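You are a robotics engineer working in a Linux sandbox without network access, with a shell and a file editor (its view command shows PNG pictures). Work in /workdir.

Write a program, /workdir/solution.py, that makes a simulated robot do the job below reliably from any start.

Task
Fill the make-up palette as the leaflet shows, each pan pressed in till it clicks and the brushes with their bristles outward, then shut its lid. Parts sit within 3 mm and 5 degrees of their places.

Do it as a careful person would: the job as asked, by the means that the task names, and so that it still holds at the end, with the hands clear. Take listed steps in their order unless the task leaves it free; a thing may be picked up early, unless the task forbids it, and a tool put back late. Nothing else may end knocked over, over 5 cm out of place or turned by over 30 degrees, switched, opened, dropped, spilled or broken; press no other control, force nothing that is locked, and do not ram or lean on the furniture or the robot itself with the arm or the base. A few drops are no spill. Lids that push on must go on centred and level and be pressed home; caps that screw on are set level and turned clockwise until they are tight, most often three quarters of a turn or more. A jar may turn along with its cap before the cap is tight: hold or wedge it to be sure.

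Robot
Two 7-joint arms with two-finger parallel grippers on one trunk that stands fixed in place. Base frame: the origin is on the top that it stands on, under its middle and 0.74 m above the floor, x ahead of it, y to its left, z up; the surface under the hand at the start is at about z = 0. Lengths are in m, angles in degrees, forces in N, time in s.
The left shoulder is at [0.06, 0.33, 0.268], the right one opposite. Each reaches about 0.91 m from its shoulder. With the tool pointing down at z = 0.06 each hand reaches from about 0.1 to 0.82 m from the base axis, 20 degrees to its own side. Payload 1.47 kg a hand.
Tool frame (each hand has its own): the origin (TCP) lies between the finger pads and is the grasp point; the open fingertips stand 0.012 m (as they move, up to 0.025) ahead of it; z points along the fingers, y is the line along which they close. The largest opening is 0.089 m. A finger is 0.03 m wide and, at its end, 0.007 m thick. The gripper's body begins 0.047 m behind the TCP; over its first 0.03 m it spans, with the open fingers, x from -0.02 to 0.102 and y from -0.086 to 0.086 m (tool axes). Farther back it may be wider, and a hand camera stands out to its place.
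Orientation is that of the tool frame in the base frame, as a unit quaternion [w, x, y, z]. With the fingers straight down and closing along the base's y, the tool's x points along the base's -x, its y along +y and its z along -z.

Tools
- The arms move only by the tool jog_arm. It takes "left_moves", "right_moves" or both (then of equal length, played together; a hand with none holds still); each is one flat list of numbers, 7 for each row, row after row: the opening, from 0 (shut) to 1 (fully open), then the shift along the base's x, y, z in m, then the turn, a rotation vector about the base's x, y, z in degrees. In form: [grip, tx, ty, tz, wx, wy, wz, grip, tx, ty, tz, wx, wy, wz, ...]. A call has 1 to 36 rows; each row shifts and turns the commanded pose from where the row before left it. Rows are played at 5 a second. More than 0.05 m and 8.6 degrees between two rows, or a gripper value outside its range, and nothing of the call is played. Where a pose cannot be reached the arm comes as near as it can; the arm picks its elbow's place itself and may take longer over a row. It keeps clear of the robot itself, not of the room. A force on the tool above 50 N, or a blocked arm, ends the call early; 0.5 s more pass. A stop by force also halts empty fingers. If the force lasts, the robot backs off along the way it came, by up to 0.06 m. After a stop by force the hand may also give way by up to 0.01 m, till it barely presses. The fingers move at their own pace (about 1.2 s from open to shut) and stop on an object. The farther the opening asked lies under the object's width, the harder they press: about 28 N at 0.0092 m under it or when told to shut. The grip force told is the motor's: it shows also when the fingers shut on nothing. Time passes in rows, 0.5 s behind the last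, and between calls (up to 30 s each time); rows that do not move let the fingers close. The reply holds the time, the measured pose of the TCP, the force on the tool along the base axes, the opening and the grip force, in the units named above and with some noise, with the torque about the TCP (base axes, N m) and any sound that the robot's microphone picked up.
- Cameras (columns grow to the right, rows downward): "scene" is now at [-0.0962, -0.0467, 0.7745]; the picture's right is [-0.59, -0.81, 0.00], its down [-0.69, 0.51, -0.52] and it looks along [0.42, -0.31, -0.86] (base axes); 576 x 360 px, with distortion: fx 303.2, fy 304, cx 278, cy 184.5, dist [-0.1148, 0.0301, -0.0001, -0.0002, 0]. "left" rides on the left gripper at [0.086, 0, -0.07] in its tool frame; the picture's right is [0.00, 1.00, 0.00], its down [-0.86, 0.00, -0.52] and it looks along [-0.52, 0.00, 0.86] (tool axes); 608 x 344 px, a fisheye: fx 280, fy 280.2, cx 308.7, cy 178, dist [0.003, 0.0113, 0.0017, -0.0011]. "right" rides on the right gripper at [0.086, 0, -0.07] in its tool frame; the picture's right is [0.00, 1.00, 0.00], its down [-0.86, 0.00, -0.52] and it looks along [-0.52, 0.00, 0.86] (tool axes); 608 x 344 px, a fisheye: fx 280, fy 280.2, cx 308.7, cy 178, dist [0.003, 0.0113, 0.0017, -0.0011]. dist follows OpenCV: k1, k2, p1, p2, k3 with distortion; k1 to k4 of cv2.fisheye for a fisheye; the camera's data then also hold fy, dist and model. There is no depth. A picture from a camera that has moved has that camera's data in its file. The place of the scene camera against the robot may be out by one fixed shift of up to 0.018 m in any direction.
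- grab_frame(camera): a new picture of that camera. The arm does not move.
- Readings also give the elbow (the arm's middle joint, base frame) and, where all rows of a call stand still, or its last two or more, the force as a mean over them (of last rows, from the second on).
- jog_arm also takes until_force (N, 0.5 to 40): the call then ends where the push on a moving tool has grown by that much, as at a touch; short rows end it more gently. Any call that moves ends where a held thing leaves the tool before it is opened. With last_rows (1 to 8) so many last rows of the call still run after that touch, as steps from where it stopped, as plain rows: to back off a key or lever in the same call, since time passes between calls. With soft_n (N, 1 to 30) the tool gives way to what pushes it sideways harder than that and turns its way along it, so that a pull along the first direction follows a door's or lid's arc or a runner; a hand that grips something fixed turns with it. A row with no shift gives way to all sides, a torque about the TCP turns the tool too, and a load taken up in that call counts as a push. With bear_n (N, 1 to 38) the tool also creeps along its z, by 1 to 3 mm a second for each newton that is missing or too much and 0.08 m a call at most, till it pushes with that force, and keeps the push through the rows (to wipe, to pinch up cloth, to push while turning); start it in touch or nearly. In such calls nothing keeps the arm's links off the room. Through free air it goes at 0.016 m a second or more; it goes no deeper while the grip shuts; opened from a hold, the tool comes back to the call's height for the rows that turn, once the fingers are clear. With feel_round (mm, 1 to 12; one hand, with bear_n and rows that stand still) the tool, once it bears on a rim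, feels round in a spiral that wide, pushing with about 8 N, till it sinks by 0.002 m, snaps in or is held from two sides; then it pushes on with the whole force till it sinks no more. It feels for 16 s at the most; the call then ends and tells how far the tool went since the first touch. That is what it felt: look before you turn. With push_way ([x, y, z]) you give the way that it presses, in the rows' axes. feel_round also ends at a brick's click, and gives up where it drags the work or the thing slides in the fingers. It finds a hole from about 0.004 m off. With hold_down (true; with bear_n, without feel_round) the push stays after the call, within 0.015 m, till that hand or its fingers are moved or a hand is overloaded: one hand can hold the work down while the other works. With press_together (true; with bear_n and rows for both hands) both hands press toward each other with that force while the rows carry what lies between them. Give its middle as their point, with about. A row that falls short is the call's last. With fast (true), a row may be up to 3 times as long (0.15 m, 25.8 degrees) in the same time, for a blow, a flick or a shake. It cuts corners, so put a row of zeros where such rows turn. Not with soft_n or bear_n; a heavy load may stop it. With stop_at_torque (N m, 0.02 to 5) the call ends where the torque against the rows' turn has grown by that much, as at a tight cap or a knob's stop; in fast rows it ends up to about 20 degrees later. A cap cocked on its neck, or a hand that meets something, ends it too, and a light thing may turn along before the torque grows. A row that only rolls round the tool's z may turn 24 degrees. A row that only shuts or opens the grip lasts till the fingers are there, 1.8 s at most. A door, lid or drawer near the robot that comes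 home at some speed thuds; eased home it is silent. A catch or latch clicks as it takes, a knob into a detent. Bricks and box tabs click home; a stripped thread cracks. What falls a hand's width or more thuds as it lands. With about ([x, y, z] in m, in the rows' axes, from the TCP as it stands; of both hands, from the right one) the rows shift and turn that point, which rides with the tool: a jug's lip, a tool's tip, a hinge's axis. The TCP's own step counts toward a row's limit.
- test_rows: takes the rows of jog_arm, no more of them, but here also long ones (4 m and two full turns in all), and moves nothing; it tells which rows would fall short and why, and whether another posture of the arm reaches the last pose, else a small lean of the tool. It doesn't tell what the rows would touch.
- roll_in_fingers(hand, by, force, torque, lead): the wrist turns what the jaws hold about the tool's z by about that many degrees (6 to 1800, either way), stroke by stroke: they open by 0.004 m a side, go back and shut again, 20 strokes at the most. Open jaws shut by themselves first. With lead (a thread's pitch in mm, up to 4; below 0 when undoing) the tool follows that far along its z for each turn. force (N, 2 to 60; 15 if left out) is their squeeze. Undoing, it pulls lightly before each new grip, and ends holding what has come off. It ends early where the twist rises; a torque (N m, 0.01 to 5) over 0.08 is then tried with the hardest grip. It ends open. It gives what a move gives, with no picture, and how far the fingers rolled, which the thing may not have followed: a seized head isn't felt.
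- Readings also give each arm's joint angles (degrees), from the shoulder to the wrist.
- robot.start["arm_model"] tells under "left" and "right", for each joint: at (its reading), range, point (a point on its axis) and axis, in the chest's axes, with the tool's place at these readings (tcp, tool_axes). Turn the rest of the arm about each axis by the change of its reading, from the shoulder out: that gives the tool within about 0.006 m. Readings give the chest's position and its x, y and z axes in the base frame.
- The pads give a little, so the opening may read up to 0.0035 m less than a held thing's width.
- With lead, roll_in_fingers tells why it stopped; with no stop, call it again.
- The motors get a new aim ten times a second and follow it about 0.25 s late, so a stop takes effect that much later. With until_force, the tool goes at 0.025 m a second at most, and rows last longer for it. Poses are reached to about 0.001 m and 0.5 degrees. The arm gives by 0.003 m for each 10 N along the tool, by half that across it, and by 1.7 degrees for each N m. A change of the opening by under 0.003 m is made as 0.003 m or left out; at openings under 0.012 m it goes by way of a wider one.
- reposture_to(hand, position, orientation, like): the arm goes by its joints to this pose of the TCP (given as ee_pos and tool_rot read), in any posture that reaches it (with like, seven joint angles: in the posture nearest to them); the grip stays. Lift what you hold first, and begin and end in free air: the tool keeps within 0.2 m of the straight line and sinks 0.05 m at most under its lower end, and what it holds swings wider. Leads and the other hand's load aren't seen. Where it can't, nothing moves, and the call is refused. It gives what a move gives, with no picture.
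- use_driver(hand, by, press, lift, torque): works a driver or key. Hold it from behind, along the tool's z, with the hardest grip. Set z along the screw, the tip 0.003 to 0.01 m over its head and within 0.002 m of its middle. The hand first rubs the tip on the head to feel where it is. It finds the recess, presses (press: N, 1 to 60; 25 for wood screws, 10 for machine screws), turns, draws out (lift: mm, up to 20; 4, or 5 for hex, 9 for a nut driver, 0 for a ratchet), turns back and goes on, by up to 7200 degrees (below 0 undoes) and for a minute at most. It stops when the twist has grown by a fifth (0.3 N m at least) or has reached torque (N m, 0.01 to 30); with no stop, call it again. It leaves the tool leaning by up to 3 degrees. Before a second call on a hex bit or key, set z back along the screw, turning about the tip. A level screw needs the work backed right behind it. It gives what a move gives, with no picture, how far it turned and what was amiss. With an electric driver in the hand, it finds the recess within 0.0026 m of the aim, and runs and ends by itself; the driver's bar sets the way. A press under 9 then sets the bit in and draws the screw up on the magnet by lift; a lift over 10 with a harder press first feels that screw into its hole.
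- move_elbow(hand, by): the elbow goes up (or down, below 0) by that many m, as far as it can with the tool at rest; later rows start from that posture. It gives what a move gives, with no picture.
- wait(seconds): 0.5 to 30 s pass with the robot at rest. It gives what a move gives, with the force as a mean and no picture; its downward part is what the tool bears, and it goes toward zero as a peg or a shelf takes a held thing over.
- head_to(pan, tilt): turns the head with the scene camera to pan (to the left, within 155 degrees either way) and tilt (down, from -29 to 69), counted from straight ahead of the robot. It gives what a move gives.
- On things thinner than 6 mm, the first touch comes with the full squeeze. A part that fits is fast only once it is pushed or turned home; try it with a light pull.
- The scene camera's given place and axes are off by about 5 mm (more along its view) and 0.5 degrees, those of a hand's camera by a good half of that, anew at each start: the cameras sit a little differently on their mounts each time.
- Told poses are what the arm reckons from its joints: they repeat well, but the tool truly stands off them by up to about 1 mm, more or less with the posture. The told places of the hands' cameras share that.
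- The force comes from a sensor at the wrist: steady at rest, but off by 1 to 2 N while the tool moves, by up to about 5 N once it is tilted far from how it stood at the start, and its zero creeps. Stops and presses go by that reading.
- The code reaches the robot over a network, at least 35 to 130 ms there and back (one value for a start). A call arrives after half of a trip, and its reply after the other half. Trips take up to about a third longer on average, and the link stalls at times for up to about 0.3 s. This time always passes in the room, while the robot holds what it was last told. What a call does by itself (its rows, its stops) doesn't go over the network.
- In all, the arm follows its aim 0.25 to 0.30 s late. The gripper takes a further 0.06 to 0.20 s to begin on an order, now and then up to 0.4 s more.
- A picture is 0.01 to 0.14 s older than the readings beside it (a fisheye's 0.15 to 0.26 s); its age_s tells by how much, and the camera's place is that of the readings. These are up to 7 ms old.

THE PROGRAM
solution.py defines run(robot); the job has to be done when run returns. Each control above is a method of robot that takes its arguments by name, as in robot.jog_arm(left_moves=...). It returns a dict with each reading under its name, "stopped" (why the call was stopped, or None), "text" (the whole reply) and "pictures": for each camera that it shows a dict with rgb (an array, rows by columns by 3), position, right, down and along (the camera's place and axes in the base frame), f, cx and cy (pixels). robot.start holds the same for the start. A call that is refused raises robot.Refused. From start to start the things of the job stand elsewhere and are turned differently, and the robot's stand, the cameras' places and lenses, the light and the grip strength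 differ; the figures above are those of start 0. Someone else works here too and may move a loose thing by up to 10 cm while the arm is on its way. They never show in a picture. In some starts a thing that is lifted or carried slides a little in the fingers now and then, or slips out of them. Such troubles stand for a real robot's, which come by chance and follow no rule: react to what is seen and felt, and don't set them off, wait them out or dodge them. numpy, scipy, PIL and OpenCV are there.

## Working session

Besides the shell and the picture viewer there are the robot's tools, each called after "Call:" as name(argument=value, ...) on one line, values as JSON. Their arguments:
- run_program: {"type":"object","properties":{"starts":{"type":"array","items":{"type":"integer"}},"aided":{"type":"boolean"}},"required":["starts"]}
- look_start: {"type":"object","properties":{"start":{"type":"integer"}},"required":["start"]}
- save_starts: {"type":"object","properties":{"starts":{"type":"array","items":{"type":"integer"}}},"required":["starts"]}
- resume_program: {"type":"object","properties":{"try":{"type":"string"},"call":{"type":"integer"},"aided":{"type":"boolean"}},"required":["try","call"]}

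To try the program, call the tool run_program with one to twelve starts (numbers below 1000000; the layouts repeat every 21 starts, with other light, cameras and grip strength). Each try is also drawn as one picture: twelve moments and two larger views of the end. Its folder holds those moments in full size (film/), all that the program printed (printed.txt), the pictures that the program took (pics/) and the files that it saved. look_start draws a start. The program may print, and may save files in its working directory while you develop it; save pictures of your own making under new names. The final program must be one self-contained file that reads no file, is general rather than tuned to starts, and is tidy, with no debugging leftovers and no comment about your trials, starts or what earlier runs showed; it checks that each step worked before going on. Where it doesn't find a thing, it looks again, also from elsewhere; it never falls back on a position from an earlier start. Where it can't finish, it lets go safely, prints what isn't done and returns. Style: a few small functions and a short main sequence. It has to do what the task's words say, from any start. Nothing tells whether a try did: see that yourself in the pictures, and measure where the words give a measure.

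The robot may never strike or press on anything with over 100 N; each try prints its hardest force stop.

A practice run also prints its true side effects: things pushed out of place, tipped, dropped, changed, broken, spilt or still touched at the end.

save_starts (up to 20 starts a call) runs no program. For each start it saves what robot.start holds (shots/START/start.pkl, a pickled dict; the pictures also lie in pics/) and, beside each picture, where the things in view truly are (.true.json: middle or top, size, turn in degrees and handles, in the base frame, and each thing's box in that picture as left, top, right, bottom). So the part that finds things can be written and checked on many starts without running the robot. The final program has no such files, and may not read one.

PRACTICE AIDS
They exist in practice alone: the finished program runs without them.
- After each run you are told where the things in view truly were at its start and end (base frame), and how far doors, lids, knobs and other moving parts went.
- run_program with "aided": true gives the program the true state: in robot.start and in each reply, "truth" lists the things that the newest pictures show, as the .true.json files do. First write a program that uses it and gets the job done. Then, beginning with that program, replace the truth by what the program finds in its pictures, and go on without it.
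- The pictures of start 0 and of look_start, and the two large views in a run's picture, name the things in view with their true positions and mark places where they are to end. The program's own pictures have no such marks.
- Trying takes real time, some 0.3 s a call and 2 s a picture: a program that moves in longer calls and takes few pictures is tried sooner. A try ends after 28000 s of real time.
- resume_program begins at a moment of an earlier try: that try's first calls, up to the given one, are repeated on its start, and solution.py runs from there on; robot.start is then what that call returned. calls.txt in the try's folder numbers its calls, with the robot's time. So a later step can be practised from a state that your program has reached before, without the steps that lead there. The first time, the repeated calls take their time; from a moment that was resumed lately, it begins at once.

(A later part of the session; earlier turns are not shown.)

```bash
cd /workdir && cat src/h_job.py; cat vis0.py
```

```text
# ---------------------------------------------------------------- looking about

def aim(arms, hands, target, distance, yaws, leans):
    """A view of a point from that far, by whichever hand gets there best; None where none does."""
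    for lean in np.radians(leans):
        ways = []
        for hand, yaw in itertools.product(hands, yaws):
            R = tool_axes(yaw, lean)
            p = target - R @ (CAMERA_AT + distance * np.array([-.35, 0, .94]))
            way = arms.world.reach(hand, [(p, R)], hand_spheres(arms.width(hand)))
            ways += [(*way, hand)] if way else []
        if ways:
            _, posture, hand = min(ways, key=lambda way: way[0])
            try:
                arms.go(hand, posture)
                return hand, arms.look(hand)
            except Failed as problem:
                print(problem)
    return None


def lookouts(world):
    """Points of the table to look down on, from the wall leftward."""
    return [np.array([x, world.wall + y, 0]) for x, y in
            ((.1, .17), (.42, .17), (.27, .42), (.08, .52), (.44, .6), (.1, .8), (.3, .95))]


def look_from_head(arms, directions):
    views = []
    for pan, tilt in directions:
        arms.note(arms.robot.head_to(pan=pan, tilt=tilt))
        views.append(arms.look('scene'))
    arms.world.wall = find_wall(views, 2) + .025
    return views


def clear_the_view(arms):
    """Raise and park both arms, and learn from the head camera where they must not go."""
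    world = arms.world
    look_from_head(arms, ((0, 69), (-50, 62)))
    world.set_heights(np.where(np.indices(GRID_SHAPE[:2])[0] * GRID_STEP + GRID_CORNER[0] < .32, .12, .27))
    for hand in HANDS:
        arms.travel(hand, world.posture[hand] + np.radians([0, 0, 0, 18, 0, 18, 0]))
        arms.park(hand)
    views = look_from_head(arms, ((35, 62), (-45, 62), (0, 69)))
    world.set_heights(np.maximum(find_heights(views), .12))
    return views


def survey(arms):
    """Find the wall, the surroundings, the palette and the parts, and calibrate the hands' cameras on the palette."""
    world, overall = arms.world, clear_the_view(arms)
    seen = [aim(arms, [HANDS[index < 3]], point, .42, ANY_TURNS[::3], (15, 0, 30))
            or aim(arms, HANDS, point, .45, ANY_TURNS[::3], (30, 45)) for index, point in enumerate(lookouts(world))]
    views = [view for _, view in filter(None, seen)]
    world.wall = find_wall(views, 2)
    world.palette = spot_palette(views, world.wall)
    world.set_heights(np.maximum(find_heights(overall + views), .1))
    fits = []
    for hand in HANDS:
        for yaw, distance in zip(world.palette.yaw + QUARTER_TURNS, (.24, .28, .24, .28)):
            seen.append(aim(arms, [hand], world.palette.foot, distance, yaw + np.radians([0, 25, -25]), (0, 15, 30)))
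        own = [view for camera, view in filter(None, seen) if camera == hand]
        if own:
            fits.append(fit_palette(own, world.palette, (), (.012, .008, .005, .003, .0015), calibrate=True))
            arms.mount[hand] = own[0].mount
    views = [view for _, view in filter(None, seen)]
    palette = max(fits, key=lambda fit: fit[1])[0]
    world.palette = max(palette, replace(palette, yaw=palette.yaw + np.pi), key=lambda p: hinge_signs(views, p))
    world.wall = find_wall(views, 3)
    world.parts = name_parts([spot for view in views for spot in loose_spots(world, view)], LEAFLET)
    world.set_heights(find_heights(overall + views))


def loose_spots(world, view):
    return [(worth, part) for worth, part in spot_parts(view, world.wall)
            if box_distance(part.foot, world.palette.box()) > 0]


def search(arms, name, near):
    """Look for a part from ever farther off its last place, and note all loose parts that show."""
    world, spots = arms.world, []
    loose = [other for other in LEAFLET if other not in world.parts or world.parts[other].foot[2] < .004]
    points = sorted(lookouts(world), key=lambda point: np.linalg.norm(point - near))
    for index, point in enumerate([near * (1, 1, 0), *points, *points]):
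        seen = aim(arms, HANDS, point, .36, ANY_TURNS[index % 2 * 3::6], ((15, 0, 30), (40, 30, 0))[index > len(points)])
        spots += loose_spots(world, seen[1]) if seen else []
        found = name_parts(spots, loose)
        world.parts.update({other: part for other, part in found.items() if other not in world.parts
                            or np.linalg.norm(part.foot - world.parts[other].foot) > .015})
        if name in found:
            return
    raise Failed(f'{name} is nowhere to be seen')


def check_palette(arms, view):
    """The palette as a close view shows it; where it is not at its place, it is looked for."""
    world = arms.world
    palette, outline = fit_palette([view], world.palette, (14, 7, 3, 2))
    if outline < .03 or abs(palette.foot[2]) > .006:
        refind_palette(arms)
        raise Failed('the palette was not where it had been')
    move_palette(world, palette)
    return palette


def move_palette(world, palette):
    world.palette = replace(palette, foot=palette.foot * (1, 1, 0))
    world.parts.update({name: place_of(name, world.palette) for name in world.fitted})


def refind_palette(arms):
    world = arms.world
    hands = [hand for hand in HANDS if arms.load[hand]] or HANDS
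    seen = [aim(arms, hands, world.palette.foot, .4, world.palette.yaw + turn + HALF_TURNS, (15, 0, 30, 45))
            for turn in (np.pi / 2, 0)]
    views = [view for _, view in filter(None, seen)]
    palette = fit_palette(views, spot_palette(views, world.wall), (10, 6, 3, 2))[0]
    move_palette(world, replace(palette, yaw=world.palette.yaw + wrap(palette.yaw - world.palette.yaw, np.pi)))


# ---------------------------------------------------------------- handling the parts

def sight(arms, hand, name):
    """Note where the hand's camera sees a part that should lie before it."""
    world, expected = arms.world, arms.world.parts[name]
    near = [(worth, part) for worth, part in spot_parts(arms.look(hand), world.wall)
            if part.name == name and worth > .2 and np.linalg.norm((part.foot - expected.foot)[:2]) < .025]
    if not near:
        world.lose(name)
        raise Failed(f'{name} is not where it was')
    part = max(near, key=lambda spot: spot[0])[1]
    turned = {'square': wrap(part.yaw - expected.yaw, np.pi / 2), 'round': 0, 'brush': wrap(part.yaw - expected.yaw)}
    world.parts[name] = replace(part, yaw=expected.yaw + turned[part.shape])
    return world.parts[name]


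def holds(arms, hand):
    return arms.opening[hand] == 0 and arms.width(hand) > .005


def pick(arms, name, take):
    """Take a part and lift it."""
    world, hand, planned = arms.world, take.hand, arms.world.parts[name]
    arms.go(hand, take.posture, span(planned, take.turn) + PLAY)
    part = sight(arms, hand, name)
    if np.linalg.norm(part.foot - planned.foot) > .008 or abs(part.yaw - planned.yaw) > .15:
        raise Failed(f'{name} lies otherwise than was planned for')
    poses = approach(grip_pose(part, take.turn, take.lean))
    arms.retreat[hand] = poses[-2::-1]
    if arms.glide(hand, poses, touched(part), until_force=6)['stopped']:
        world.lose(name)
        raise Failed(f'the fingers met something on their way to {name}')
    arms.jog(hand, opening=0)
    world.lose(name)
    if not part.size[1] - .004 < arms.width(hand) < span(part, take.turn) + .003:
        arms.jog(hand, opening=span(part, take.turn) + PLAY)
        raise Failed(f'the fingers did not get hold of {name}')
    p, R = arms.pose(hand)
    arms.load[hand] = [(*(part.at((x, 0, part.size[2] / 2)) - p) @ R, part.size[1] / 2)
                       for x in np.linspace(-1, 1, 5) * (part.size[0] - part.size[1]) / 2]
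    arms.held = part, take
    arms.back_off(hand)
    if not holds(arms, hand):
        raise Failed(f'{name} slipped out')


def let_go(arms, hand):
    arms.jog(hand, opening=arms.width(hand) + PLAY)
    arms.load[hand], arms.held = (), None
    arms.back_off(hand)


def set_down(arms, there, put):
    """Set the held part down on the table."""
    arms.go(put.hand, put.posture)
    p, R = grip_pose(there, put.turn, put.lean)
    poses = approach((p, R))
    arms.retreat[put.hand] = poses[-2::-1]
    arms.glide(put.hand, poses[:-1], touched(there))
    arms.jog(put.hand, [(p - .003 * Z, R)], step=.003, until_force=4)
    arms.world.parts[there.name] = there
    let_go(arms, put.hand)
    sight(arms, put.hand, there.name)


def in_hand(view, part, put, pose):
    """The held part as the view shows it, or None where it does not sit squarely in the fingers."""
    p, R = pose
    yaw = np.arctan2(R[1, 1], R[0, 1]) - np.pi / 2 - put.turn
    foot = p - grip_pose(replace(part, foot=np.zeros(3), yaw=yaw), put.turn, put.lean)[0]
    fits = [fit_face(view, replace(part, foot=foot + shift * rot_z(yaw) @ X, yaw=yaw), .002)
            for shift in (0, -.004, .004)]
    held, share = max(fits, key=lambda fit: round(fit[1], 1))
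    DEBUG('held', part.name, np.round((held.foot - foot) @ rot_z(yaw + put.turn) * 1e3, 1), [round(f[1], 2) for f in fits], round(np.degrees(held.yaw - yaw), 1))
    return replace(held, yaw=held.yaw if part.shape == 'brush' else yaw) if share > .55 else None


def insert(arms, part, put):
    """Set the held part into its well and press it home."""
    world, hand = arms.world, put.hand
    arms.go(hand, put.posture)
    for _ in range(3):
        view = arms.look(hand)
        if not holds(arms, hand):
            raise Failed(f'{part.name} slipped out')
        place, (p, R) = place_of(part.name, check_palette(arms, view)), arms.pose(hand)
        held = in_hand(view, part, put, (p, R))
        if held is None:
            raise Failed(f'{part.name} has shifted in the fingers')
        turn = rot_z(wrap(place.yaw - held.yaw))
        p, R = np.r_[place.foot[:2], SEAT] + turn @ (p - held.foot), turn @ R
        p[2] = grip_pose(place_of(part.name, world.palette), put.turn, put.lean)[0][2]
        poses = approach((p, R))
        arms.retreat[hand] = poses[-2::-1]
        arms.glide(hand, poses[:-1], touched(place))
        reply = arms.jog(hand, [(p + .009 * Z, R), (p - .002 * Z, R)], step=.002, until_force=5)
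        DEBUG('touch', np.round((arms.pose(hand)[0] - p) * 1e3, 1), reply[hand + '_force'], reply.get('heard'), reply['stopped'])
        heard = reply.get('heard')
        reply = arms.jog(hand, [(arms.pose(hand)[0] - .014 * Z, R)], step=.002, until_force=22)
        DEBUG('press', np.round((arms.pose(hand)[0] - p) * 1e3, 1), reply[hand + '_force'], reply.get('heard'), reply['stopped'])
        if heard or reply.get('heard') or arms.pose(hand)[0][2] < p[2] + .001:
            world.fitted.append(part.name)
            move_palette(world, world.palette)
            let_go(arms, hand)
            return
        arms.back_off(hand)
    raise Failed(f'{part.name} does not go into its well')


def move_aside(arms, name):
    """Take a part in whatever way there is and set it down where it is easy to take."""
    part = arms.world.parts[name]
    for take in plan_fetching(arms.world, part)[:4]:
        if plan := plan_setting_down(arms.world, part, take):
            pick(arms, name, take)
            set_down(arms, *plan)
            return
    raise Failed(f'there is no way to take {name}')


def recover(arms):
    """After a mishap: come clear, and set down what is still held."""
    for hand in HANDS:
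        arms.back_off(hand)
        if arms.held and arms.held[1].hand == hand:
            part, take = arms.held
            plan = holds(arms, hand) and plan_setting_down(arms.world, part, take)
            if plan:
                set_down(arms, *plan)
            elif not holds(arms, hand):
                arms.world.last_seen = arms.pose(hand)[0]
                arms.load[hand], arms.held = (), None


# ---------------------------------------------------------------- the lid

def turn_lid(arms, end):
    """Pinch a side wall of the lid and turn it to an angle, in two goes if need be."""
    world, start = arms.world, arms.world.lid
    hows = itertools.product((-1, 1), np.radians([40, 28, 55]), HALF_TURNS)
    way = best_way(world, [(0, pinch_poses(world.palette, start, end, *how), how) for how in hows], .02, ['lid'])
    if way is None:
        if abs(end - start) < .6:
            raise Failed('no hand gets at the lid')
        turn_lid(arms, (start + end) / 2)
        return turn_lid(arms, end)
    hand, posture, how = way
    arms.go(hand, posture, .02)
    DEBUG('lid', hand, how, start, end, fit_palette([arms.look(hand)], world.palette, (14, 7, 3, 2)))
    before, *arc, after = pinch_poses(world.palette, start, end, *how)
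    arms.retreat[hand] = [before]
    if arms.glide(hand, [before, arc[0]], ['lid'], until_force=4)['stopped']:
        raise Failed('the fingers met the lid too early')
    arms.jog(hand, opening=0)
    held = arms.width(hand) > .001
    if held:
        reply = arms.jog(hand, arc[1:])
        held = not reply['stopped'] and arms.width(hand) > .001
        world.lid, arms.retreat[hand] = end, [after]
    DEBUG('lid held', held, arms.width(hand), arms.reading['stopped'], arms.reading[hand + '_force'])
    arms.jog(hand, opening=.02)
    arms.back_off(hand)
    if not held:
        raise Failed('the fingers lost the lid')
    return None


def shut_lid(arms):
    """Raise the lid upright, push it over and press it till it clicks."""
    world = arms.world
    if world.lid > 1.7:
        turn_lid(arms, np.pi / 2)
    hows = itertools.product((0, -.07, .07), QUARTER_TURNS, np.radians([0, 20, 40]))
    options = [(5 * abs(how[0]) + 1.5 * how[2], push_poses(world.palette, world.lid, *how), how) for how in hows]
    way = best_way(world, options, 0, ['lid', *world.fitted])
    if way is None:
        raise Failed('no hand gets behind the lid')
    hand, posture, how = way
    arms.go(hand, posture, 0)
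    poses = push_poses(world.palette, world.lid, *how)
    reply = arms.glide(hand, poses, ['lid', *world.fitted])
    p, R = poses[-1]
    arms.retreat[hand], world.lid = [(p + .06 * Z, R)], 0
    DEBUG('push', hand, how, reply.get('heard'), reply['stopped'], reply[hand + '_force'])
    heard = reply.get('heard')
    reply = arms.jog(hand, [(p - .03 * Z, R)], step=.003, until_force=15)
    DEBUG('shut', reply.get('heard'), reply['stopped'], reply[hand + '_force'], arms.pose(hand)[0] + fingertip(0) * R[:, 2])
    arms.back_off(hand)
    if not (heard or reply.get('heard')):
        raise Failed('the lid did not click')


def free_from_lid(arms):
    """Raise the lid, fetch out the parts that it keeps the hands from, and open it again."""
    world, needs = arms.world, {}
    for name in world.parts.keys() - set(world.fitted):
        for angle in np.radians([140, 88, 70]):
            raised = copy.copy(world)
            raised.lid = angle
            if plan_fetching(raised, world.parts[name]):
                needs[name] = angle
                break
    needs = {name: angle for name, angle in needs.items() if angle < LID_OPEN}
    DEBUG('needs', needs)
    if needs:
        turn_lid(arms, min(needs.values()))
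        refind_palette(arms)
        for name in sorted(needs, key=needs.get, reverse=True):
            move_aside(arms, name)


# ---------------------------------------------------------------- the job

def fit_step(arms, name):
    """Do the next thing that brings a part nearer to its place."""
    world = arms.world
    if name not in world.parts:
        return search(arms, name, world.last_seen)
    part = world.parts[name]
    raised, world.lid = world.lid, LID_OPEN
    plan = plan_fitting(world, part)
    within_reach = plan or plan_fetching(world, part)
    world.lid = raised
    DEBUG('plan', name, plan and [(g.hand, round(np.degrees(g.turn)), round(np.degrees(g.lean)), round(g.cost, 1)) for g in plan], bool(within_reach))
    if not within_reach:
        return free_from_lid(arms) if raised == LID_OPEN else move_aside(arms, name)
    if raised != LID_OPEN:
        turn_lid(arms, LID_OPEN)
        return refind_palette(arms)
    if not plan:
        return move_aside(arms, name)
    pick(arms, name, plan[0])
    return insert(arms, part, plan[1])


def persist(arms, step, done, tries):
    """Repeat a step until something is done, and recover from each mishap; tells whether it is done."""
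    for _ in range(tries):
        try:
            recover(arms)
            step()
        except Failed as problem:
            print(problem)
        if done():
            return True
    return False


def run(robot):
    world = World()
    arms = Arms(robot, world)
    survey(arms)
    for name in LEAFLET:
        persist(arms, lambda: fit_step(arms, name), lambda: name in world.fitted, 10)
    if len(world.fitted) == len(LEAFLET):
        persist(arms, lambda: shut_lid(arms), lambda: world.lid == 0, 3)
    for hand in HANDS:
        arms.park(hand)
    print('Not done:', [name for name in LEAFLET if name not in world.fitted], world.lid)
from lib import *
import pickle, glob, os
def load(i, n):
    return pickle.load(open(f'data/{i}/{n}.pkl', 'rb'))
def things(T):
    out = {}
    for t in (T.values() if isinstance(T, dict) else T):
        n = t['name']
        if 'size' not in t: continue
        yaw = np.radians(t.get('yaw', 0)); foot = np.array([*t['centre'][:2], t['foot_top_z'][0]]); k = n.split()[0]
        if n == 'make-up palette': out['palette'] = Thing('palette', 'palette', foot, yaw)
        elif n.endswith('eye brush'): out[k + ' brush'] = Thing(k + ' brush', 'brush', foot, yaw)
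        elif k in LEAFLET and n.endswith(' pan'): out[k] = Thing(k, LEAFLET[k][0], foot, yaw)
    return out
def raw(i): return pickle.load(open(f'data/{i}/truth.pkl', 'rb'))
def truth(i): return things(raw(i))
def views(i, *pats):
    return [View(pickle.load(open(f, 'rb'))[0]) for p in pats for f in sorted(glob.glob(f'data/{i}/{p}.pkl'))]
def mont(ims, cols, out='pics/m.png'):
    ims = list(ims)
    while len(ims) % cols: ims.append(np.zeros_like(ims[0]))
    cv2.imwrite(out, np.vstack([np.hstack(ims[k:k + cols]) for k in range(0, len(ims), cols)]))
def calibrated(i):
    """All views of a layout with mounts: name -> (view, truth of that picture)."""
    f = f'data/{i}/mounts.pkl'
    if not os.path.exists(f):
        M = {}
        for h in HANDS:
            V = views(i, f'cal_{h}?', f'{h}?'); fit_palette(V, truth(i)['palette'], (12, 8, 4, 2), True); M[h] = V[0].mount
        pickle.dump(M, open(f, 'wb'))
    M = pickle.load(open(f, 'rb')); out = {}
    for f in sorted(glob.glob(f'data/{i}/*.pkl')):
        n = os.path.basename(f)[:-4]
        if n in ('truth', 'H', 'mounts'): continue
        p, r, t = pickle.load(open(f, 'rb'))
        out[n] = View(p, M['left'] if 'left' in n else M['right'] if 'right' in n else np.zeros(6)), things(t)
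    return out
def tool(r,h):
    w,*xyz=r[h+'_tool_rot']; return np.array(r[h+'_ee_pos']),Rotation.from_quat([*xyz,w]).as_matrix()
def shot(f,mount=None):
    """view with screens, readings, raw truth, world dict, hand"""
    p,r,t,*w=pickle.load(open(f,'rb')); w=w[0] if w else {}; h='left' if 'left' in os.path.basename(f) else 'right'; P,R=tool(r,h)
    g=hand_spheres(r[h+'_width']); S=list(np.c_[P+g[:,:3]@R.T,g[:,3]])
    if r[h+'_gripper_force']>5:
        for x in things(t).values():
            if x.shape!='palette' and np.linalg.norm(x.foot-P)<.06: S+=x.spheres()
    return View(p,w.get('mount',np.zeros(6)) if mount is None else mount,S),r,t,w,h
def seated(t):
    T=things(t); out=[]
    for x in t:
        k=x['name'].split()[0]; k=k+' brush' if x['name'].endswith('eye brush') else k
        if k in T and k in LEAFLET and abs(x['foot_top_z'][0]-.008)<1e-4 and x['tilt']==0:
            out.append(min(LEAFLET,key=lambda n:np.linalg.norm(place_of(n,T['palette']).foot-T[k].foot)))
    return out
```

```bash
cd /workdir && cat fake.py feas.py feas3.py lg.sh; cat t29.py t31.py; ls runs data/0
```

```text
"""Kinematic stand-in for the robot, for offline planning tests."""
import numpy as np, pickle
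from scipy.spatial.transform import Rotation
class Fake:
    class Refused(Exception): pass
    def __init__(s, L, start):
        s.L=L; s.start=start; s.r={k:v for k,v in start.items() if k!='pictures'}; s.n=0; s.dist=0
        s.q={h:np.radians(L.JOINT_SIGN[h]*np.array(start[h+'_joint angles'])+L.JOINT_ZERO) for h in L.HANDS}
    def reply(s,h):
        p,R=s.L.tool_pose(h,s.q[h]); x,y,z,w=Rotation.from_matrix(R).as_quat(); s.n+=1
        s.r=dict(s.r); s.r.update({h+'_joint angles':list((np.degrees(s.q[h])-s.L.JOINT_ZERO)*s.L.JOINT_SIGN[h]),h+'_ee_pos':list(p),h+'_tool_rot':[w,x,y,z]}); return s.r
    def reposture_to(s,hand,position,orientation,like):
        q=np.radians(s.L.JOINT_SIGN[hand]*np.array(like)+s.L.JOINT_ZERO); s.dist+=abs(q-s.q[hand]).max(); s.q[hand]=q; return s.reply(hand)
    def jog_arm(s,**k):
        h='left' if 'left_moves' in k else 'right'; rows=np.reshape(k[h+'_moves'],(-1,7)); p,R=s.L.tool_pose(h,s.q[h])
        poses=[]
        for r in rows: p=p+r[1:4]; R=s.L.rot(np.radians(r[4:]))@R; poses.append((p,R))
        s.q[h]=s.L.follow(h,s.q[h][None],poses)[-1,0]; s.r[h+'_width']=rows[-1,0]*.089; return s.reply(h)
from vis0 import *
import sys, time
def world_of(i):
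    w = World(); T = truth(i); w.palette = T.pop('palette'); w.parts = T
    f = f'data/{i}/H.pkl'
    if not os.path.exists(f): pickle.dump((find_wall(views(i,'right?')), find_heights(views(i,'scene?','left?','right?','cal*'))), open(f,'wb'))
    w.wall, H = pickle.load(open(f,'rb')); w.set_heights(H); w.posture = dict(PARK)
    return w
if __name__ == '__main__':
  for i in map(int, sys.argv[1:]):
    w = world_of(i); t = time.time(); out = []
    for name in LEAFLET:
        part = w.parts[name]; goal = place_of(name, w.palette); best = None; anyp = anyq = None
        for lean in LEANS:
            for h in HANDS:
                P = grips(w, part, h, lean, TURNS[part.shape]); Q = grips(w, goal, h, lean, (0, np.pi), ['palette'])
                if P and (anyp is None or P[0].cost < anyp.cost): anyp = P[0]
                if Q and (anyq is None or Q[0].cost < anyq.cost): anyq = Q[0]
                for p in P:
                    for q in Q:
                        if part.shape == 'brush' and p.turn != q.turn: continue
                        if best is None or p.cost + q.cost < best[0]: best = (p.cost + q.cost, h, lean)
            if best and best[0] < 2.5: break
        f = lambda g: '%s%d:%.1f' % (g.hand[0], round(np.degrees(g.lean)), g.cost) if g else 'NONE'
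        if not best or best[0] > 4 or best[2]: out.append('%s %s' % (name[:5], '%s%d:%.1f' % (best[1][0], round(np.degrees(best[2])), best[0]) if best else 'relay(%s,%s)' % (f(anyp), f(anyq))))
        w.parts[name] = goal
    print(i, '%.0fs' % (time.time() - t), ' | '.join(out), flush=True)
from feas import *
for i in map(int, sys.argv[1:]):
    w = world_of(i); s = ''
    for a, b in ((140, 100), (140, 85), (140, 70), (140, 55), (100, 70), (100, 55)):
        res = []
        for h, side, slant, flip in itertools.product(HANDS, (-1, 1), (25, 40, 55), (0, 180)):
            poses = [pinch_pose(w.palette, np.radians(t), side, np.radians(slant), np.radians(flip)) for t in np.linspace(a, b, int((a - b) / 7) + 1)]
            r = w.reach(h, poses, hand_spheres(.02), ['lid'])
            if r: res.append((r[0], h[0], side, slant, flip))
        s += ' %d-%d:' % (a, b) + ('%d(%.1f %s%+d %d %d)' % (len(res), *min(res)) if res else '-')
    print(i, s, flush=True)
#!/bin/sh
# lg.sh run from to : condensed log between clock times
awk -v a=$2 -v b=$3 '$1+0>=a && $1+0<=b' runs/$1/log.txt | sed -e 's/np.float64(\([^)]*\))/\1/g' -e 's/stopped in row [0-9]* ([a-z]* hand): the force on the tool changed by as much as was asked; the commanded pose now lies on the row.s line, as far along as the tool got/FSTOP/' -e "s/'until_force'/uf/" -e 's/  */ /g' | cut -c1-${4:-200}
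from vis0 import *
import sys
rows=[]; rng=np.random.default_rng(0)
for f in sorted(glob.glob(sys.argv[1])):
    v,r,t,w,h=shot(f); P,R=tool(r,h); T=things(t)
    if 'palette' not in T: continue
    g=T['palette']; g=replace(g,foot=g.foot+(*rng.uniform(-.003,.003,2),0)); S=seated(t)
    pal,out=fit_palette([v],g); pal2,out2=fit_palette([v],g,S)
    A=np.c_[unit(R[:,0]*(1,1,0)),R[:,1],Z]; res=[]
    for name in S:
        pl=place_of(name,pal); o=(pl.foot-P)@A
        if -.012<o[0]<.06 and pl.shape!='brush':
            part,share=fit_face(v,replace(pl,foot=pl.foot*(1,1,0)+SEAT*Z))
            if share>.7: res.append((part.foot-pl.foot)@A*1e3)
    u=((P-pal.foot)@rot_z(pal.yaw))[0]*np.sign(A[:,0]@rot_z(pal.yaw)[:,0])
    rows.append((f,u,out,out2,pal.foot[2],pal2.foot[2],res,(pal.foot-T['palette'].foot)@A,(pal2.foot-T['palette'].foot)@A))
last=None
for f,u,out,out2,z,z2,res,e,e2 in rows:
    key=(f[5:16],f[-9:],round(u,2))
    if key!=last and (len(sys.argv)>2 or min(out,out2)<.5 or abs(e[0])>.002 or abs(e2[0])>.002 or len(res) and abs(np.mean(res,0)[:2]).max()>1): print(f[14:20],f[-8:-4],'u%4d'%(u*1e3),'out %.2f %.2f'%(out,out2),np.round(e*1e3,1),np.round(e2*1e3,1),np.round(np.mean(res,0)[:2],1) if res else '')
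    last=key
A=np.array([r for row in rows for r in row[6]]); print(len(rows),len(A),A.mean(0),A.std(0))
for k in (7,8): A=np.array([row[k] for row in rows if row[3]>.3])*1e3; print(len(A),A.mean(0),A.std(0))
from vis0 import *
import sys,collections
rng=np.random.default_rng(0); E=collections.defaultdict(list); H=collections.defaultdict(list)
def one(v,P,R,T,key):
    A=np.c_[unit(R[:,0]*(1,1,0)),R[:,1],Z]
    for n,x in T.items():
        o=(x.foot-P)@A
        if n!='palette' and abs(o[0])<.06 and abs(o[1])<.03 and x.foot[2]<.001 and o[2]<-.08:
            part,share=fit_face(v,replace(x,foot=x.foot+(*rng.uniform(-.001,.001,2),0)))
            e=[*((part.foot-x.foot)@A*1e3)[:2],np.degrees(part.yaw-x.yaw),share]; E[n].append(e); H[key].append(e)
for f in sorted(glob.glob('runs/020_start*/p*_sight_*.pkl')):
    v,r,t,w,h=shot(f); one(v,*tool(r,h),things(t),f[5:16]+h)
for i in range(20):
    M=pickle.load(open(f'data/{i}/mounts.pkl','rb'))
    for f in sorted(glob.glob(f'data/{i}/part_*.pkl')):
        h='left' if 'left' in f else 'right'; v,r,t,w,h=shot(f,M[h]); one(v,*tool(r,h),things(t),str(i)+h)
for n,e in E.items(): print(n,len(e),np.mean(e,0).round(2),np.std(e,0).round(2))
print('means per camera',np.round([np.mean(e,0)[:2] for e in H.values() if len(e)>3],1).T)
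print('within camera',np.concatenate([e-np.mean(e,0) for e in H.values() if len(e)>3]).std(0))
data/0:
H.pkl
cal_left0.pkl
cal_left1.pkl
cal_left2.pkl
cal_left3.pkl
cal_right0.pkl
cal_right1.pkl
cal_right2.pkl
cal_right3.pkl
calls.txt
film
film.png
left0.pkl
left1.pkl
left2.pkl
log.txt
mounts.pkl
part_left_gilt.pkl
part_left_plum.pkl
part_left_slate.pkl
part_right_champagne.pkl
part_right_copper.pkl
part_right_lagoon.pkl
pics
pre0.pkl
pre1.pkl
pre2.pkl
printed.txt
right0.pkl
right1.pkl
right2.pkl
scene0.pkl
scene1.pkl
scene2.pkl
solution.py
truth.pkl

runs:
002_start1
003_start1
004_start1
005_start17
006_start17
007_start17
008_start17
009_start1
010_start1
011_start0
011_start1
011_start5
012_start17
012_start7
013_start13
014_start13
015_start13
016_start13
017_start13
018_start1
018_start10
018_start11
018_start12
018_start14
018_start16
018_start2
018_start3
018_start4
018_start6
018_start8
018_start9
019_start0
019_start13
019_start15
019_start17
019_start18
019_start19
019_start5
019_start7
020_start0
020_start2
020_start7
021_start0
021_start13
022_start0
022_start13
022_start3
023_start2
024_start0
025_start0
025_start16
025_start17
025_start4
025_start5
025_start6
026_start0
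026_start6
```

```bash
cd /workdir && ls runs/020_start0/*.pkl | head -40; cat t30.py; cat dump.py
```

```text
runs/020_start0/heights.pkl
runs/020_start0/p001_look_from_head_scene.pkl
runs/020_start0/p002_look_from_head_scene.pkl
runs/020_start0/p003_look_from_head_scene.pkl
runs/020_start0/p004_look_from_head_scene.pkl
runs/020_start0/p005_look_from_head_scene.pkl
runs/020_start0/p006_aim_right.pkl
runs/020_start0/p007_aim_right.pkl
runs/020_start0/p008_aim_right.pkl
runs/020_start0/p009_aim_left.pkl
runs/020_start0/p010_aim_left.pkl
runs/020_start0/p011_aim_left.pkl
runs/020_start0/p012_aim_left.pkl
runs/020_start0/p013_aim_left.pkl
runs/020_start0/p014_aim_left.pkl
runs/020_start0/p015_aim_left.pkl
runs/020_start0/p016_aim_left.pkl
runs/020_start0/p017_aim_right.pkl
runs/020_start0/p018_aim_right.pkl
runs/020_start0/p019_aim_right.pkl
runs/020_start0/p020_aim_right.pkl
runs/020_start0/p021_sight_right.pkl
runs/020_start0/p022_insert_right.pkl
runs/020_start0/p023_insert_right.pkl
runs/020_start0/p024_insert_right.pkl
runs/020_start0/p025_sight_right.pkl
runs/020_start0/p026_sight_right.pkl
runs/020_start0/p027_insert_right.pkl
runs/020_start0/p028_insert_right.pkl
runs/020_start0/p029_insert_right.pkl
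runs/020_start0/p030_sight_right.pkl
runs/020_start0/p031_sight_right.pkl
runs/020_start0/p032_insert_right.pkl
runs/020_start0/p033_sight_left.pkl
runs/020_start0/p034_insert_left.pkl
runs/020_start0/p035_insert_left.pkl
runs/020_start0/p036_sight_left.pkl
runs/020_start0/p037_aim_right.pkl
runs/020_start0/p038_sight_left.pkl
runs/020_start0/p039_aim_right.pkl
from vis0 import *
import sys
ims=[]
for a in sys.argv[1:]:
    f=glob.glob(f'runs/{a}_*')[0]; p,r,t,w=pickle.load(open(f,'rb')); v=View(p,w['mount']); T=things(t)
    pal,out=fit_palette([v],Thing('palette','palette',*w['palette']),(14,7,3,2))
    pts,px,n=palette_edges(v,pal,2); k=2
    im=cv2.resize(np.uint8(255*(p['rgb'][...,::-1]/255)**.7),None,fx=k,fy=k,interpolation=cv2.INTER_CUBIC)
    for q in px: cv2.circle(im,tuple(np.int32(q*k+k/2)),1,(0,255,0),-1)
    ims.append(im[:,k*110:k*510])
mont(ims,2)
import sys,pickle,cv2,numpy as np
# dump.py out cols scale pkl...
out,cols,sc=sys.argv[1],int(sys.argv[2]),float(sys.argv[3]); ims=[]
for f in sys.argv[4:]:
    im=np.ascontiguousarray(pickle.load(open(f,'rb'))[0]['rgb'][...,::-1]); im=cv2.copyMakeBorder(im,0,360-im.shape[0],0,608-im.shape[1],0)
    im=cv2.resize(im,None,fx=sc,fy=sc,interpolation=cv2.INTER_CUBIC if sc>1 else cv2.INTER_AREA)
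    cv2.putText(im,f[5:-4],(4,14),0,.5,(0,255,255),1); ims.append(im)
while len(ims)%cols: ims.append(np.zeros_like(ims[0]))
cv2.imwrite(out,np.vstack([np.hstack(ims[k:k+cols]) for k in range(0,len(ims),cols)]))
```

```bash
cd /workdir && python3 dump.py pics/m.png 2 1.3 runs/020_start0/p014* runs/020_start0/p018* runs/020_start0/p022* runs/020_start7/p0[23]*insert*  2>&1 | tail -1; ls runs/020_start7/p0[23]*insert* | head -3; python3 dump.py pics/m.png 2 1.3 runs/020_start0/p014* runs/020_start0/p018* runs/020_start0/p022* $(ls runs/020_start7/p0*insert* | head -1)
```

```text
runs/020_start7/p024_insert_left.pkl
runs/020_start7/p026_insert_left.pkl
runs/020_start7/p027_insert_left.pkl
```

View /workdir/pics/m.png

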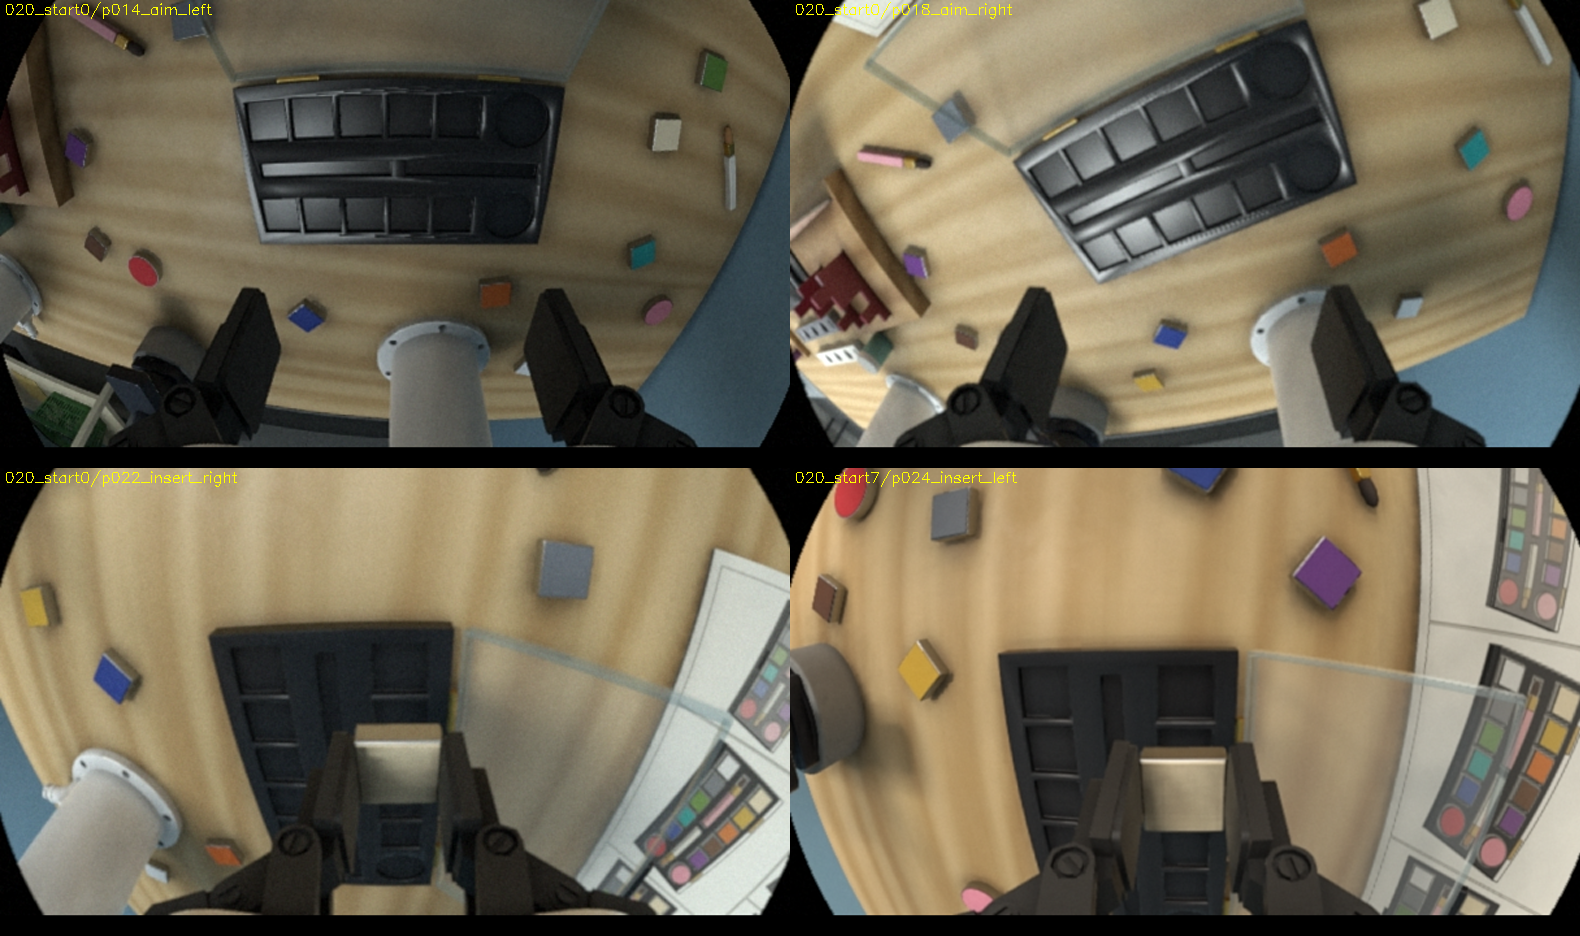

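```bash
cd /workdir && for r in 020_start0 020_start2 020_start7; do grep -hE " (touch|press|plan|PRINT) " runs/$r/log.txt | sed -e 's/stopped in row.*/FSTOP/' -e 's/np.float64(\([^)]*\))/\1/g' | cut -c1-110 | head -42; done
```

```text
  86.7 plan champagne [('right', 180, 0, 0.8), ('right', 0, 0, 0.4)] True
 107.2 touch [0.2 0.  5.3] [0.3, -0.1, 0.5] None FSTOP
 109.0 press [0.4 0.  4.4] [0.1, 0.0, 0.2] None FSTOP
 114.1 touch [ 0.4 -0.2  4.4] [0.2, -0.3, 0.1] None FSTOP
 115.9 press [1.1 0.4 4.2] [0.2, -0.1, 0.2] None FSTOP
 121.1 touch [0.3 0.  4.1] [0.2, -0.1, 0.2] None FSTOP
 122.9 press [0.8 0.4 3.3] [0.2, 0.0, 0.2] None FSTOP
 124.4 PRINT champagne does not go into its well
 132.6 plan champagne [('right', 180, 0, 0.5), ('right', 0, 0, 0.2)] True
 146.6 touch [0.3 0.2 5. ] [-0.2, 0.0, 0.4] None FSTOP
 148.4 press [0.6 0.1 4.6] [0.1, -0.1, 0.2] None FSTOP
 153.6 touch [ 0.2 -0.8  4.2] [0.1, -0.2, 0.7] None FSTOP
 155.4 press [0.2 0.8 3.6] [0.1, -0.2, -0.1] None FSTOP
 160.8 touch [0.5 0.3 3.3] [0.0, -0.3, 0.7] None FSTOP
 162.7 press [1.2 0.4 2.9] [0.1, -0.1, 0.1] None FSTOP
 164.1 PRINT champagne does not go into its well
 171.7 plan champagne [('right', 180, 0, 0.5), ('right', 0, 0, 0.1)] True
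 185.8 touch [ 0.5 -0.2 -1.9] [0.1, -0.2, -0.1] None None
 187.9 press [ 1.2  0.6 -8.7] [-4.1, -3.4, 18.6] None None
 191.1 plan gilt [('left', 270, 0, 1.5), ('left', 180, 0, 0.6)] True
 219.4 touch [0.2 0.1 5. ] [-0.3, -0.1, 0.2] None FSTOP
 221.4 press [ 1.8 -2.9  3.5] [-2.7, 5.3, 19.0] None None
 227.4 touch [ 1.1 -0.6  0.4] [-0.1, 0.2, 1.0] None FSTOP
 229.8 press [ 2.  -3.1  0.1] [-0.4, 0.6, 3.0] None FSTOP
 232.6 plan copper [('left', 180, -15, 2.4), ('left', 180, -15, 0.6)] True
 243.8 PRINT the fingers did not get hold of copper
 256.5 plan copper [('left', 90, -15, 2.8), ('left', 0, -15, 1.0)] True
 273.9 PRINT the fingers did not get hold of copper
 285.2 plan copper [('left', 180, -15, 2.8), ('left', 0, -15, 1.0)] True
 303.4 PRINT the fingers did not get hold of copper
 316.2 plan copper [('left', 180, -15, 2.9), ('left', 0, -15, 1.0)] True
 337.6 PRINT the fingers did not get hold of copper
 349.2 plan copper [('left', 180, -15, 3.0), ('left', 0, -15, 1.0)] True
 355.0 PRINT the left arm found no way
 355.0 plan copper [('left', 180, -15, 3.1), ('left', 0, -15, 1.0)] True
 378.4 PRINT the fingers did not get hold of copper
 379.7 plan cocoa [('right', 270, 0, 0.7), ('right', 0, 0, 0.9)] True
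 407.1 touch [-0.4  0.4  4.3] [-0.2, -0.6, 1.1] None FSTOP
 408.9 press [1.  0.8 3.9] [0.6, -0.2, 1.1] None FSTOP
 414.3 touch [-0.1  0.2  4.5] [0.1, 0.3, 0.6] None FSTOP
 416.1 press [1.2 0.3 3.8] [0.6, -0.3, 1.2] None FSTOP
 421.2 touch [0.1 0.1 4.5] [0.1, 0.0, 0.7] None FSTOP
  19.8 PRINT the right arm found no way
  94.2 plan champagne [('right', 180, 0, 2.7), ('right', 0, 0, 0.5)] True
 130.4 touch [ 0.2 -0.3 -1.7] [0.0, -0.1, -0.6] None None
 132.4 press [ 1.   0.4 -8.5] [-2.8, -4.6, 15.6] None None
 135.5 plan gilt [('right', 180, 0, 0.8), ('right', 0, 0, 0.2)] True
 150.2 touch [0.1 0.2 5.2] [-0.1, -0.1, -0.2] None FSTOP
 152.1 press [0.3 0.8 3.9] [-0.2, 0.5, -0.1] None FSTOP
 157.5 touch [0.2 0.1 5.6] [-0.2, -0.2, 0.2] None FSTOP
 159.6 press [1.2 1.3 4.6] [0.0, 0.1, -0.6] None FSTOP
 164.9 touch [0.4 0.2 4.2] [-0.2, 0.0, 0.5] None FSTOP
 167.2 press [1.  0.7 1.2] [0.1, -0.3, -0.4] None FSTOP
 168.6 PRINT gilt does not go into its well
 176.8 plan gilt [('right', 180, 0, 0.1), ('right', 0, 0, 0.2)] True
 190.7 touch [0.3 0.8 4.8] [0.2, 0.1, 0.0] None FSTOP
 192.8 press [0.2 1.5 4.3] [-0.5, 0.2, -0.2] None FSTOP
 198.2 touch [-0.3  0.6  4.5] [-0.1, 0.2, 0.2] None FSTOP
 200.3 press [ 2.   2.2 -0.6] [-1.5, -3.2, 18.2] None None
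 203.4 plan copper [('left', 270, 45, 2.4), ('left', 0, 45, 2.1)] True
 239.4 touch [ 0.4 -0.8  1.6] [0.4, 0.0, 1.8] None FSTOP
 241.4 press [ 0.8 -0.8  0.2] [-0.7, 0.3, 1.7] snap FSTOP
 243.9 plan cocoa [('left', 270, 45, 3.3), ('left', 0, 45, 1.4)] True
 260.3 PRINT the fingers did not get hold of cocoa
 269.8 plan cocoa [('right', 180, 45, 2.6), ('right', 180, 45, 2.1)] True
 285.8 PRINT the fingers did not get hold of cocoa
 295.0 plan cocoa [('right', 180, 45, 2.6), ('right', 180, 45, 2.1)] True
 310.2 PRINT the fingers did not get hold of cocoa
 319.6 plan cocoa [('right', 180, 45, 2.6), ('right', 180, 45, 2.1)] True
 336.2 PRINT the fingers did not get hold of cocoa
 345.6 plan cocoa [('right', 180, 45, 2.6), ('right', 180, 45, 2.1)] True
 361.8 PRINT the fingers did not get hold of cocoa
 372.1 plan plum [('right', 180, 0, 0.6), ('right', 0, 0, 0.7)] True
 396.7 touch [-0.1 -0.2  0.2] [-0.9, -0.6, 1.0] None FSTOP
 398.5 press [0.8 0.6 0.2] [-0.4, -0.4, 2.9] None FSTOP
 401.9 plan petal [('left', 120, -15, 2.1), ('left', 0, -15, 1.1)] True
 430.9 touch [-0.4  0.   1.3] [0.0, -0.4, 0.6] None FSTOP
 432.9 press [ 0.6 -2.5 -0.4] [-2.1, 5.1, 19.5] snap None
 436.1 plan frost [('left', 0, 0, 0.4), ('left', 0, 0, 0.8)] True
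 457.9 touch [ 0.  -0.2  4.8] [0.1, -0.4, 0.4] None FSTOP
 459.6 press [ 0.5 -0.3  3.5] [0.1, -0.3, 0.0] None FSTOP
 464.9 touch [-0.2  0.3  2.9] [0.1, -0.7, -0.1] None FSTOP
 466.7 press [ 0.3 -0.9  2.1] [0.6, -0.8, -0.3] None FSTOP
 472.3 touch [ 0.5 -0.2  1. ] [-0.1, -0.3, 0.7] None FSTOP
  90.9 plan champagne [('left', 90, 0, 0.7), ('left', 180, 0, 0.6)] True
 115.9 PRINT the fingers did not get hold of champagne
 119.7 plan champagne [('left', 90, 15, 2.2), ('left', 0, 15, 0.8)] True
 139.0 touch [-1.2  0.   1.5] [-0.5, 0.2, 1.5] None FSTOP
 140.8 press [-0.5  0.3  0.1] [-0.7, 0.7, -1.0] snap FSTOP
 143.5 plan gilt [('left', 0, 0, 0.8), ('left', 0, 0, 0.1)] True
 161.0 touch [-0.4  0.3  5.6] [-0.4, 0.1, 0.4] None FSTOP
 163.1 press [ 0.5 -0.5  2.4] [-0.4, 0.1, -0.1] None FSTOP
 168.7 touch [ 0.3 -0.9  0.5] [-0.9, -0.1, 4.1] None None
 170.7 press [ 2.1 -2.9  0.7] [-1.0, 0.9, 3.5] None FSTOP
 173.6 plan copper [('right', 270, 0, 1.0), ('right', 0, 0, 0.6)] True
 201.4 touch [ 0.6 -0.2 13.6] [-0.5, -0.2, -0.1] None FSTOP
 203.5 press [1.1 1.  6.9] [-2.9, -5.0, 16.5] None None
 207.8 touch [ 0.7  0.  14.8] [-0.3, -0.5, 1.8] None FSTOP
 209.9 press [ 1.5  0.6 12.4] [-0.3, -0.8, 2.4] None FSTOP
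 215.5 touch [0.2 0.2 2.9] [-0.9, -0.9, 2.4] None FSTOP
 217.5 press [0.4 0.  1.3] [-0.4, -0.8, -0.8] snap FSTOP
 220.2 plan cocoa [('right', 180, -15, 1.3), ('right', 0, -15, 0.6)] True
 236.3 touch [ 0.1 -0.1  4.3] [-0.6, -0.3, 0.5] None FSTOP
 238.2 press [0.6 1.2 4. ] [-0.5, 0.2, 0.9] None FSTOP
 243.5 touch [-1.3 -0.3  4. ] [-0.6, 0.2, 0.4] None FSTOP
 245.4 press [-0.2  1.4  3. ] [0.4, 0.8, 1.5] None FSTOP
 250.8 touch [-0.4 -0.4  3.9] [-0.8, -0.2, 0.7] None FSTOP
 252.6 press [-0.1  0.   3.8] [-0.5, 1.0, 0.8] None FSTOP
 254.0 PRINT cocoa does not go into its well
 263.4 PRINT cocoa is not where it was
 265.5 plan cocoa [('right', 90, 0, 0.2), ('right', 0, 0, 0.6)] True
 267.9 PRINT cocoa is not where it was
 269.9 plan cocoa [('right', 90, 0, 0.2), ('right', 0, 0, 0.6)] True
 276.6 PRINT the fingers met something on their way to cocoa
 279.7 plan cocoa [('right', 90, 0, 0.2), ('right', 0, 0, 0.6)] True
 286.2 PRINT the fingers met something on their way to cocoa
 289.3 plan cocoa [('right', 90, 0, 0.2), ('right', 0, 0, 0.6)] True
 295.9 PRINT the fingers met something on their way to cocoa
 297.3 plan plum [('right', 270, 0, 0.2), ('right', 0, 0, 0.3)] True
 312.2 PRINT the right arm found no way
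 315.5 PRINT the palette was not where it had been
 328.5 plan plum [('right', 270, 0, 0.1), ('right', 0, 0, 1.7)] True
 336.7 PRINT the right arm found no way
 345.6 plan plum [('right', 270, 0, 0.1), ('right', 0, 0, 1.7)] True
 361.3 touch [ 0.4 -0.8  4.9] [-0.1, 0.0, 0.3] None FSTOP
 362.8 press [3.3 1.8 3.4] [-0.5, -0.4, 1.6] None FSTOP
```

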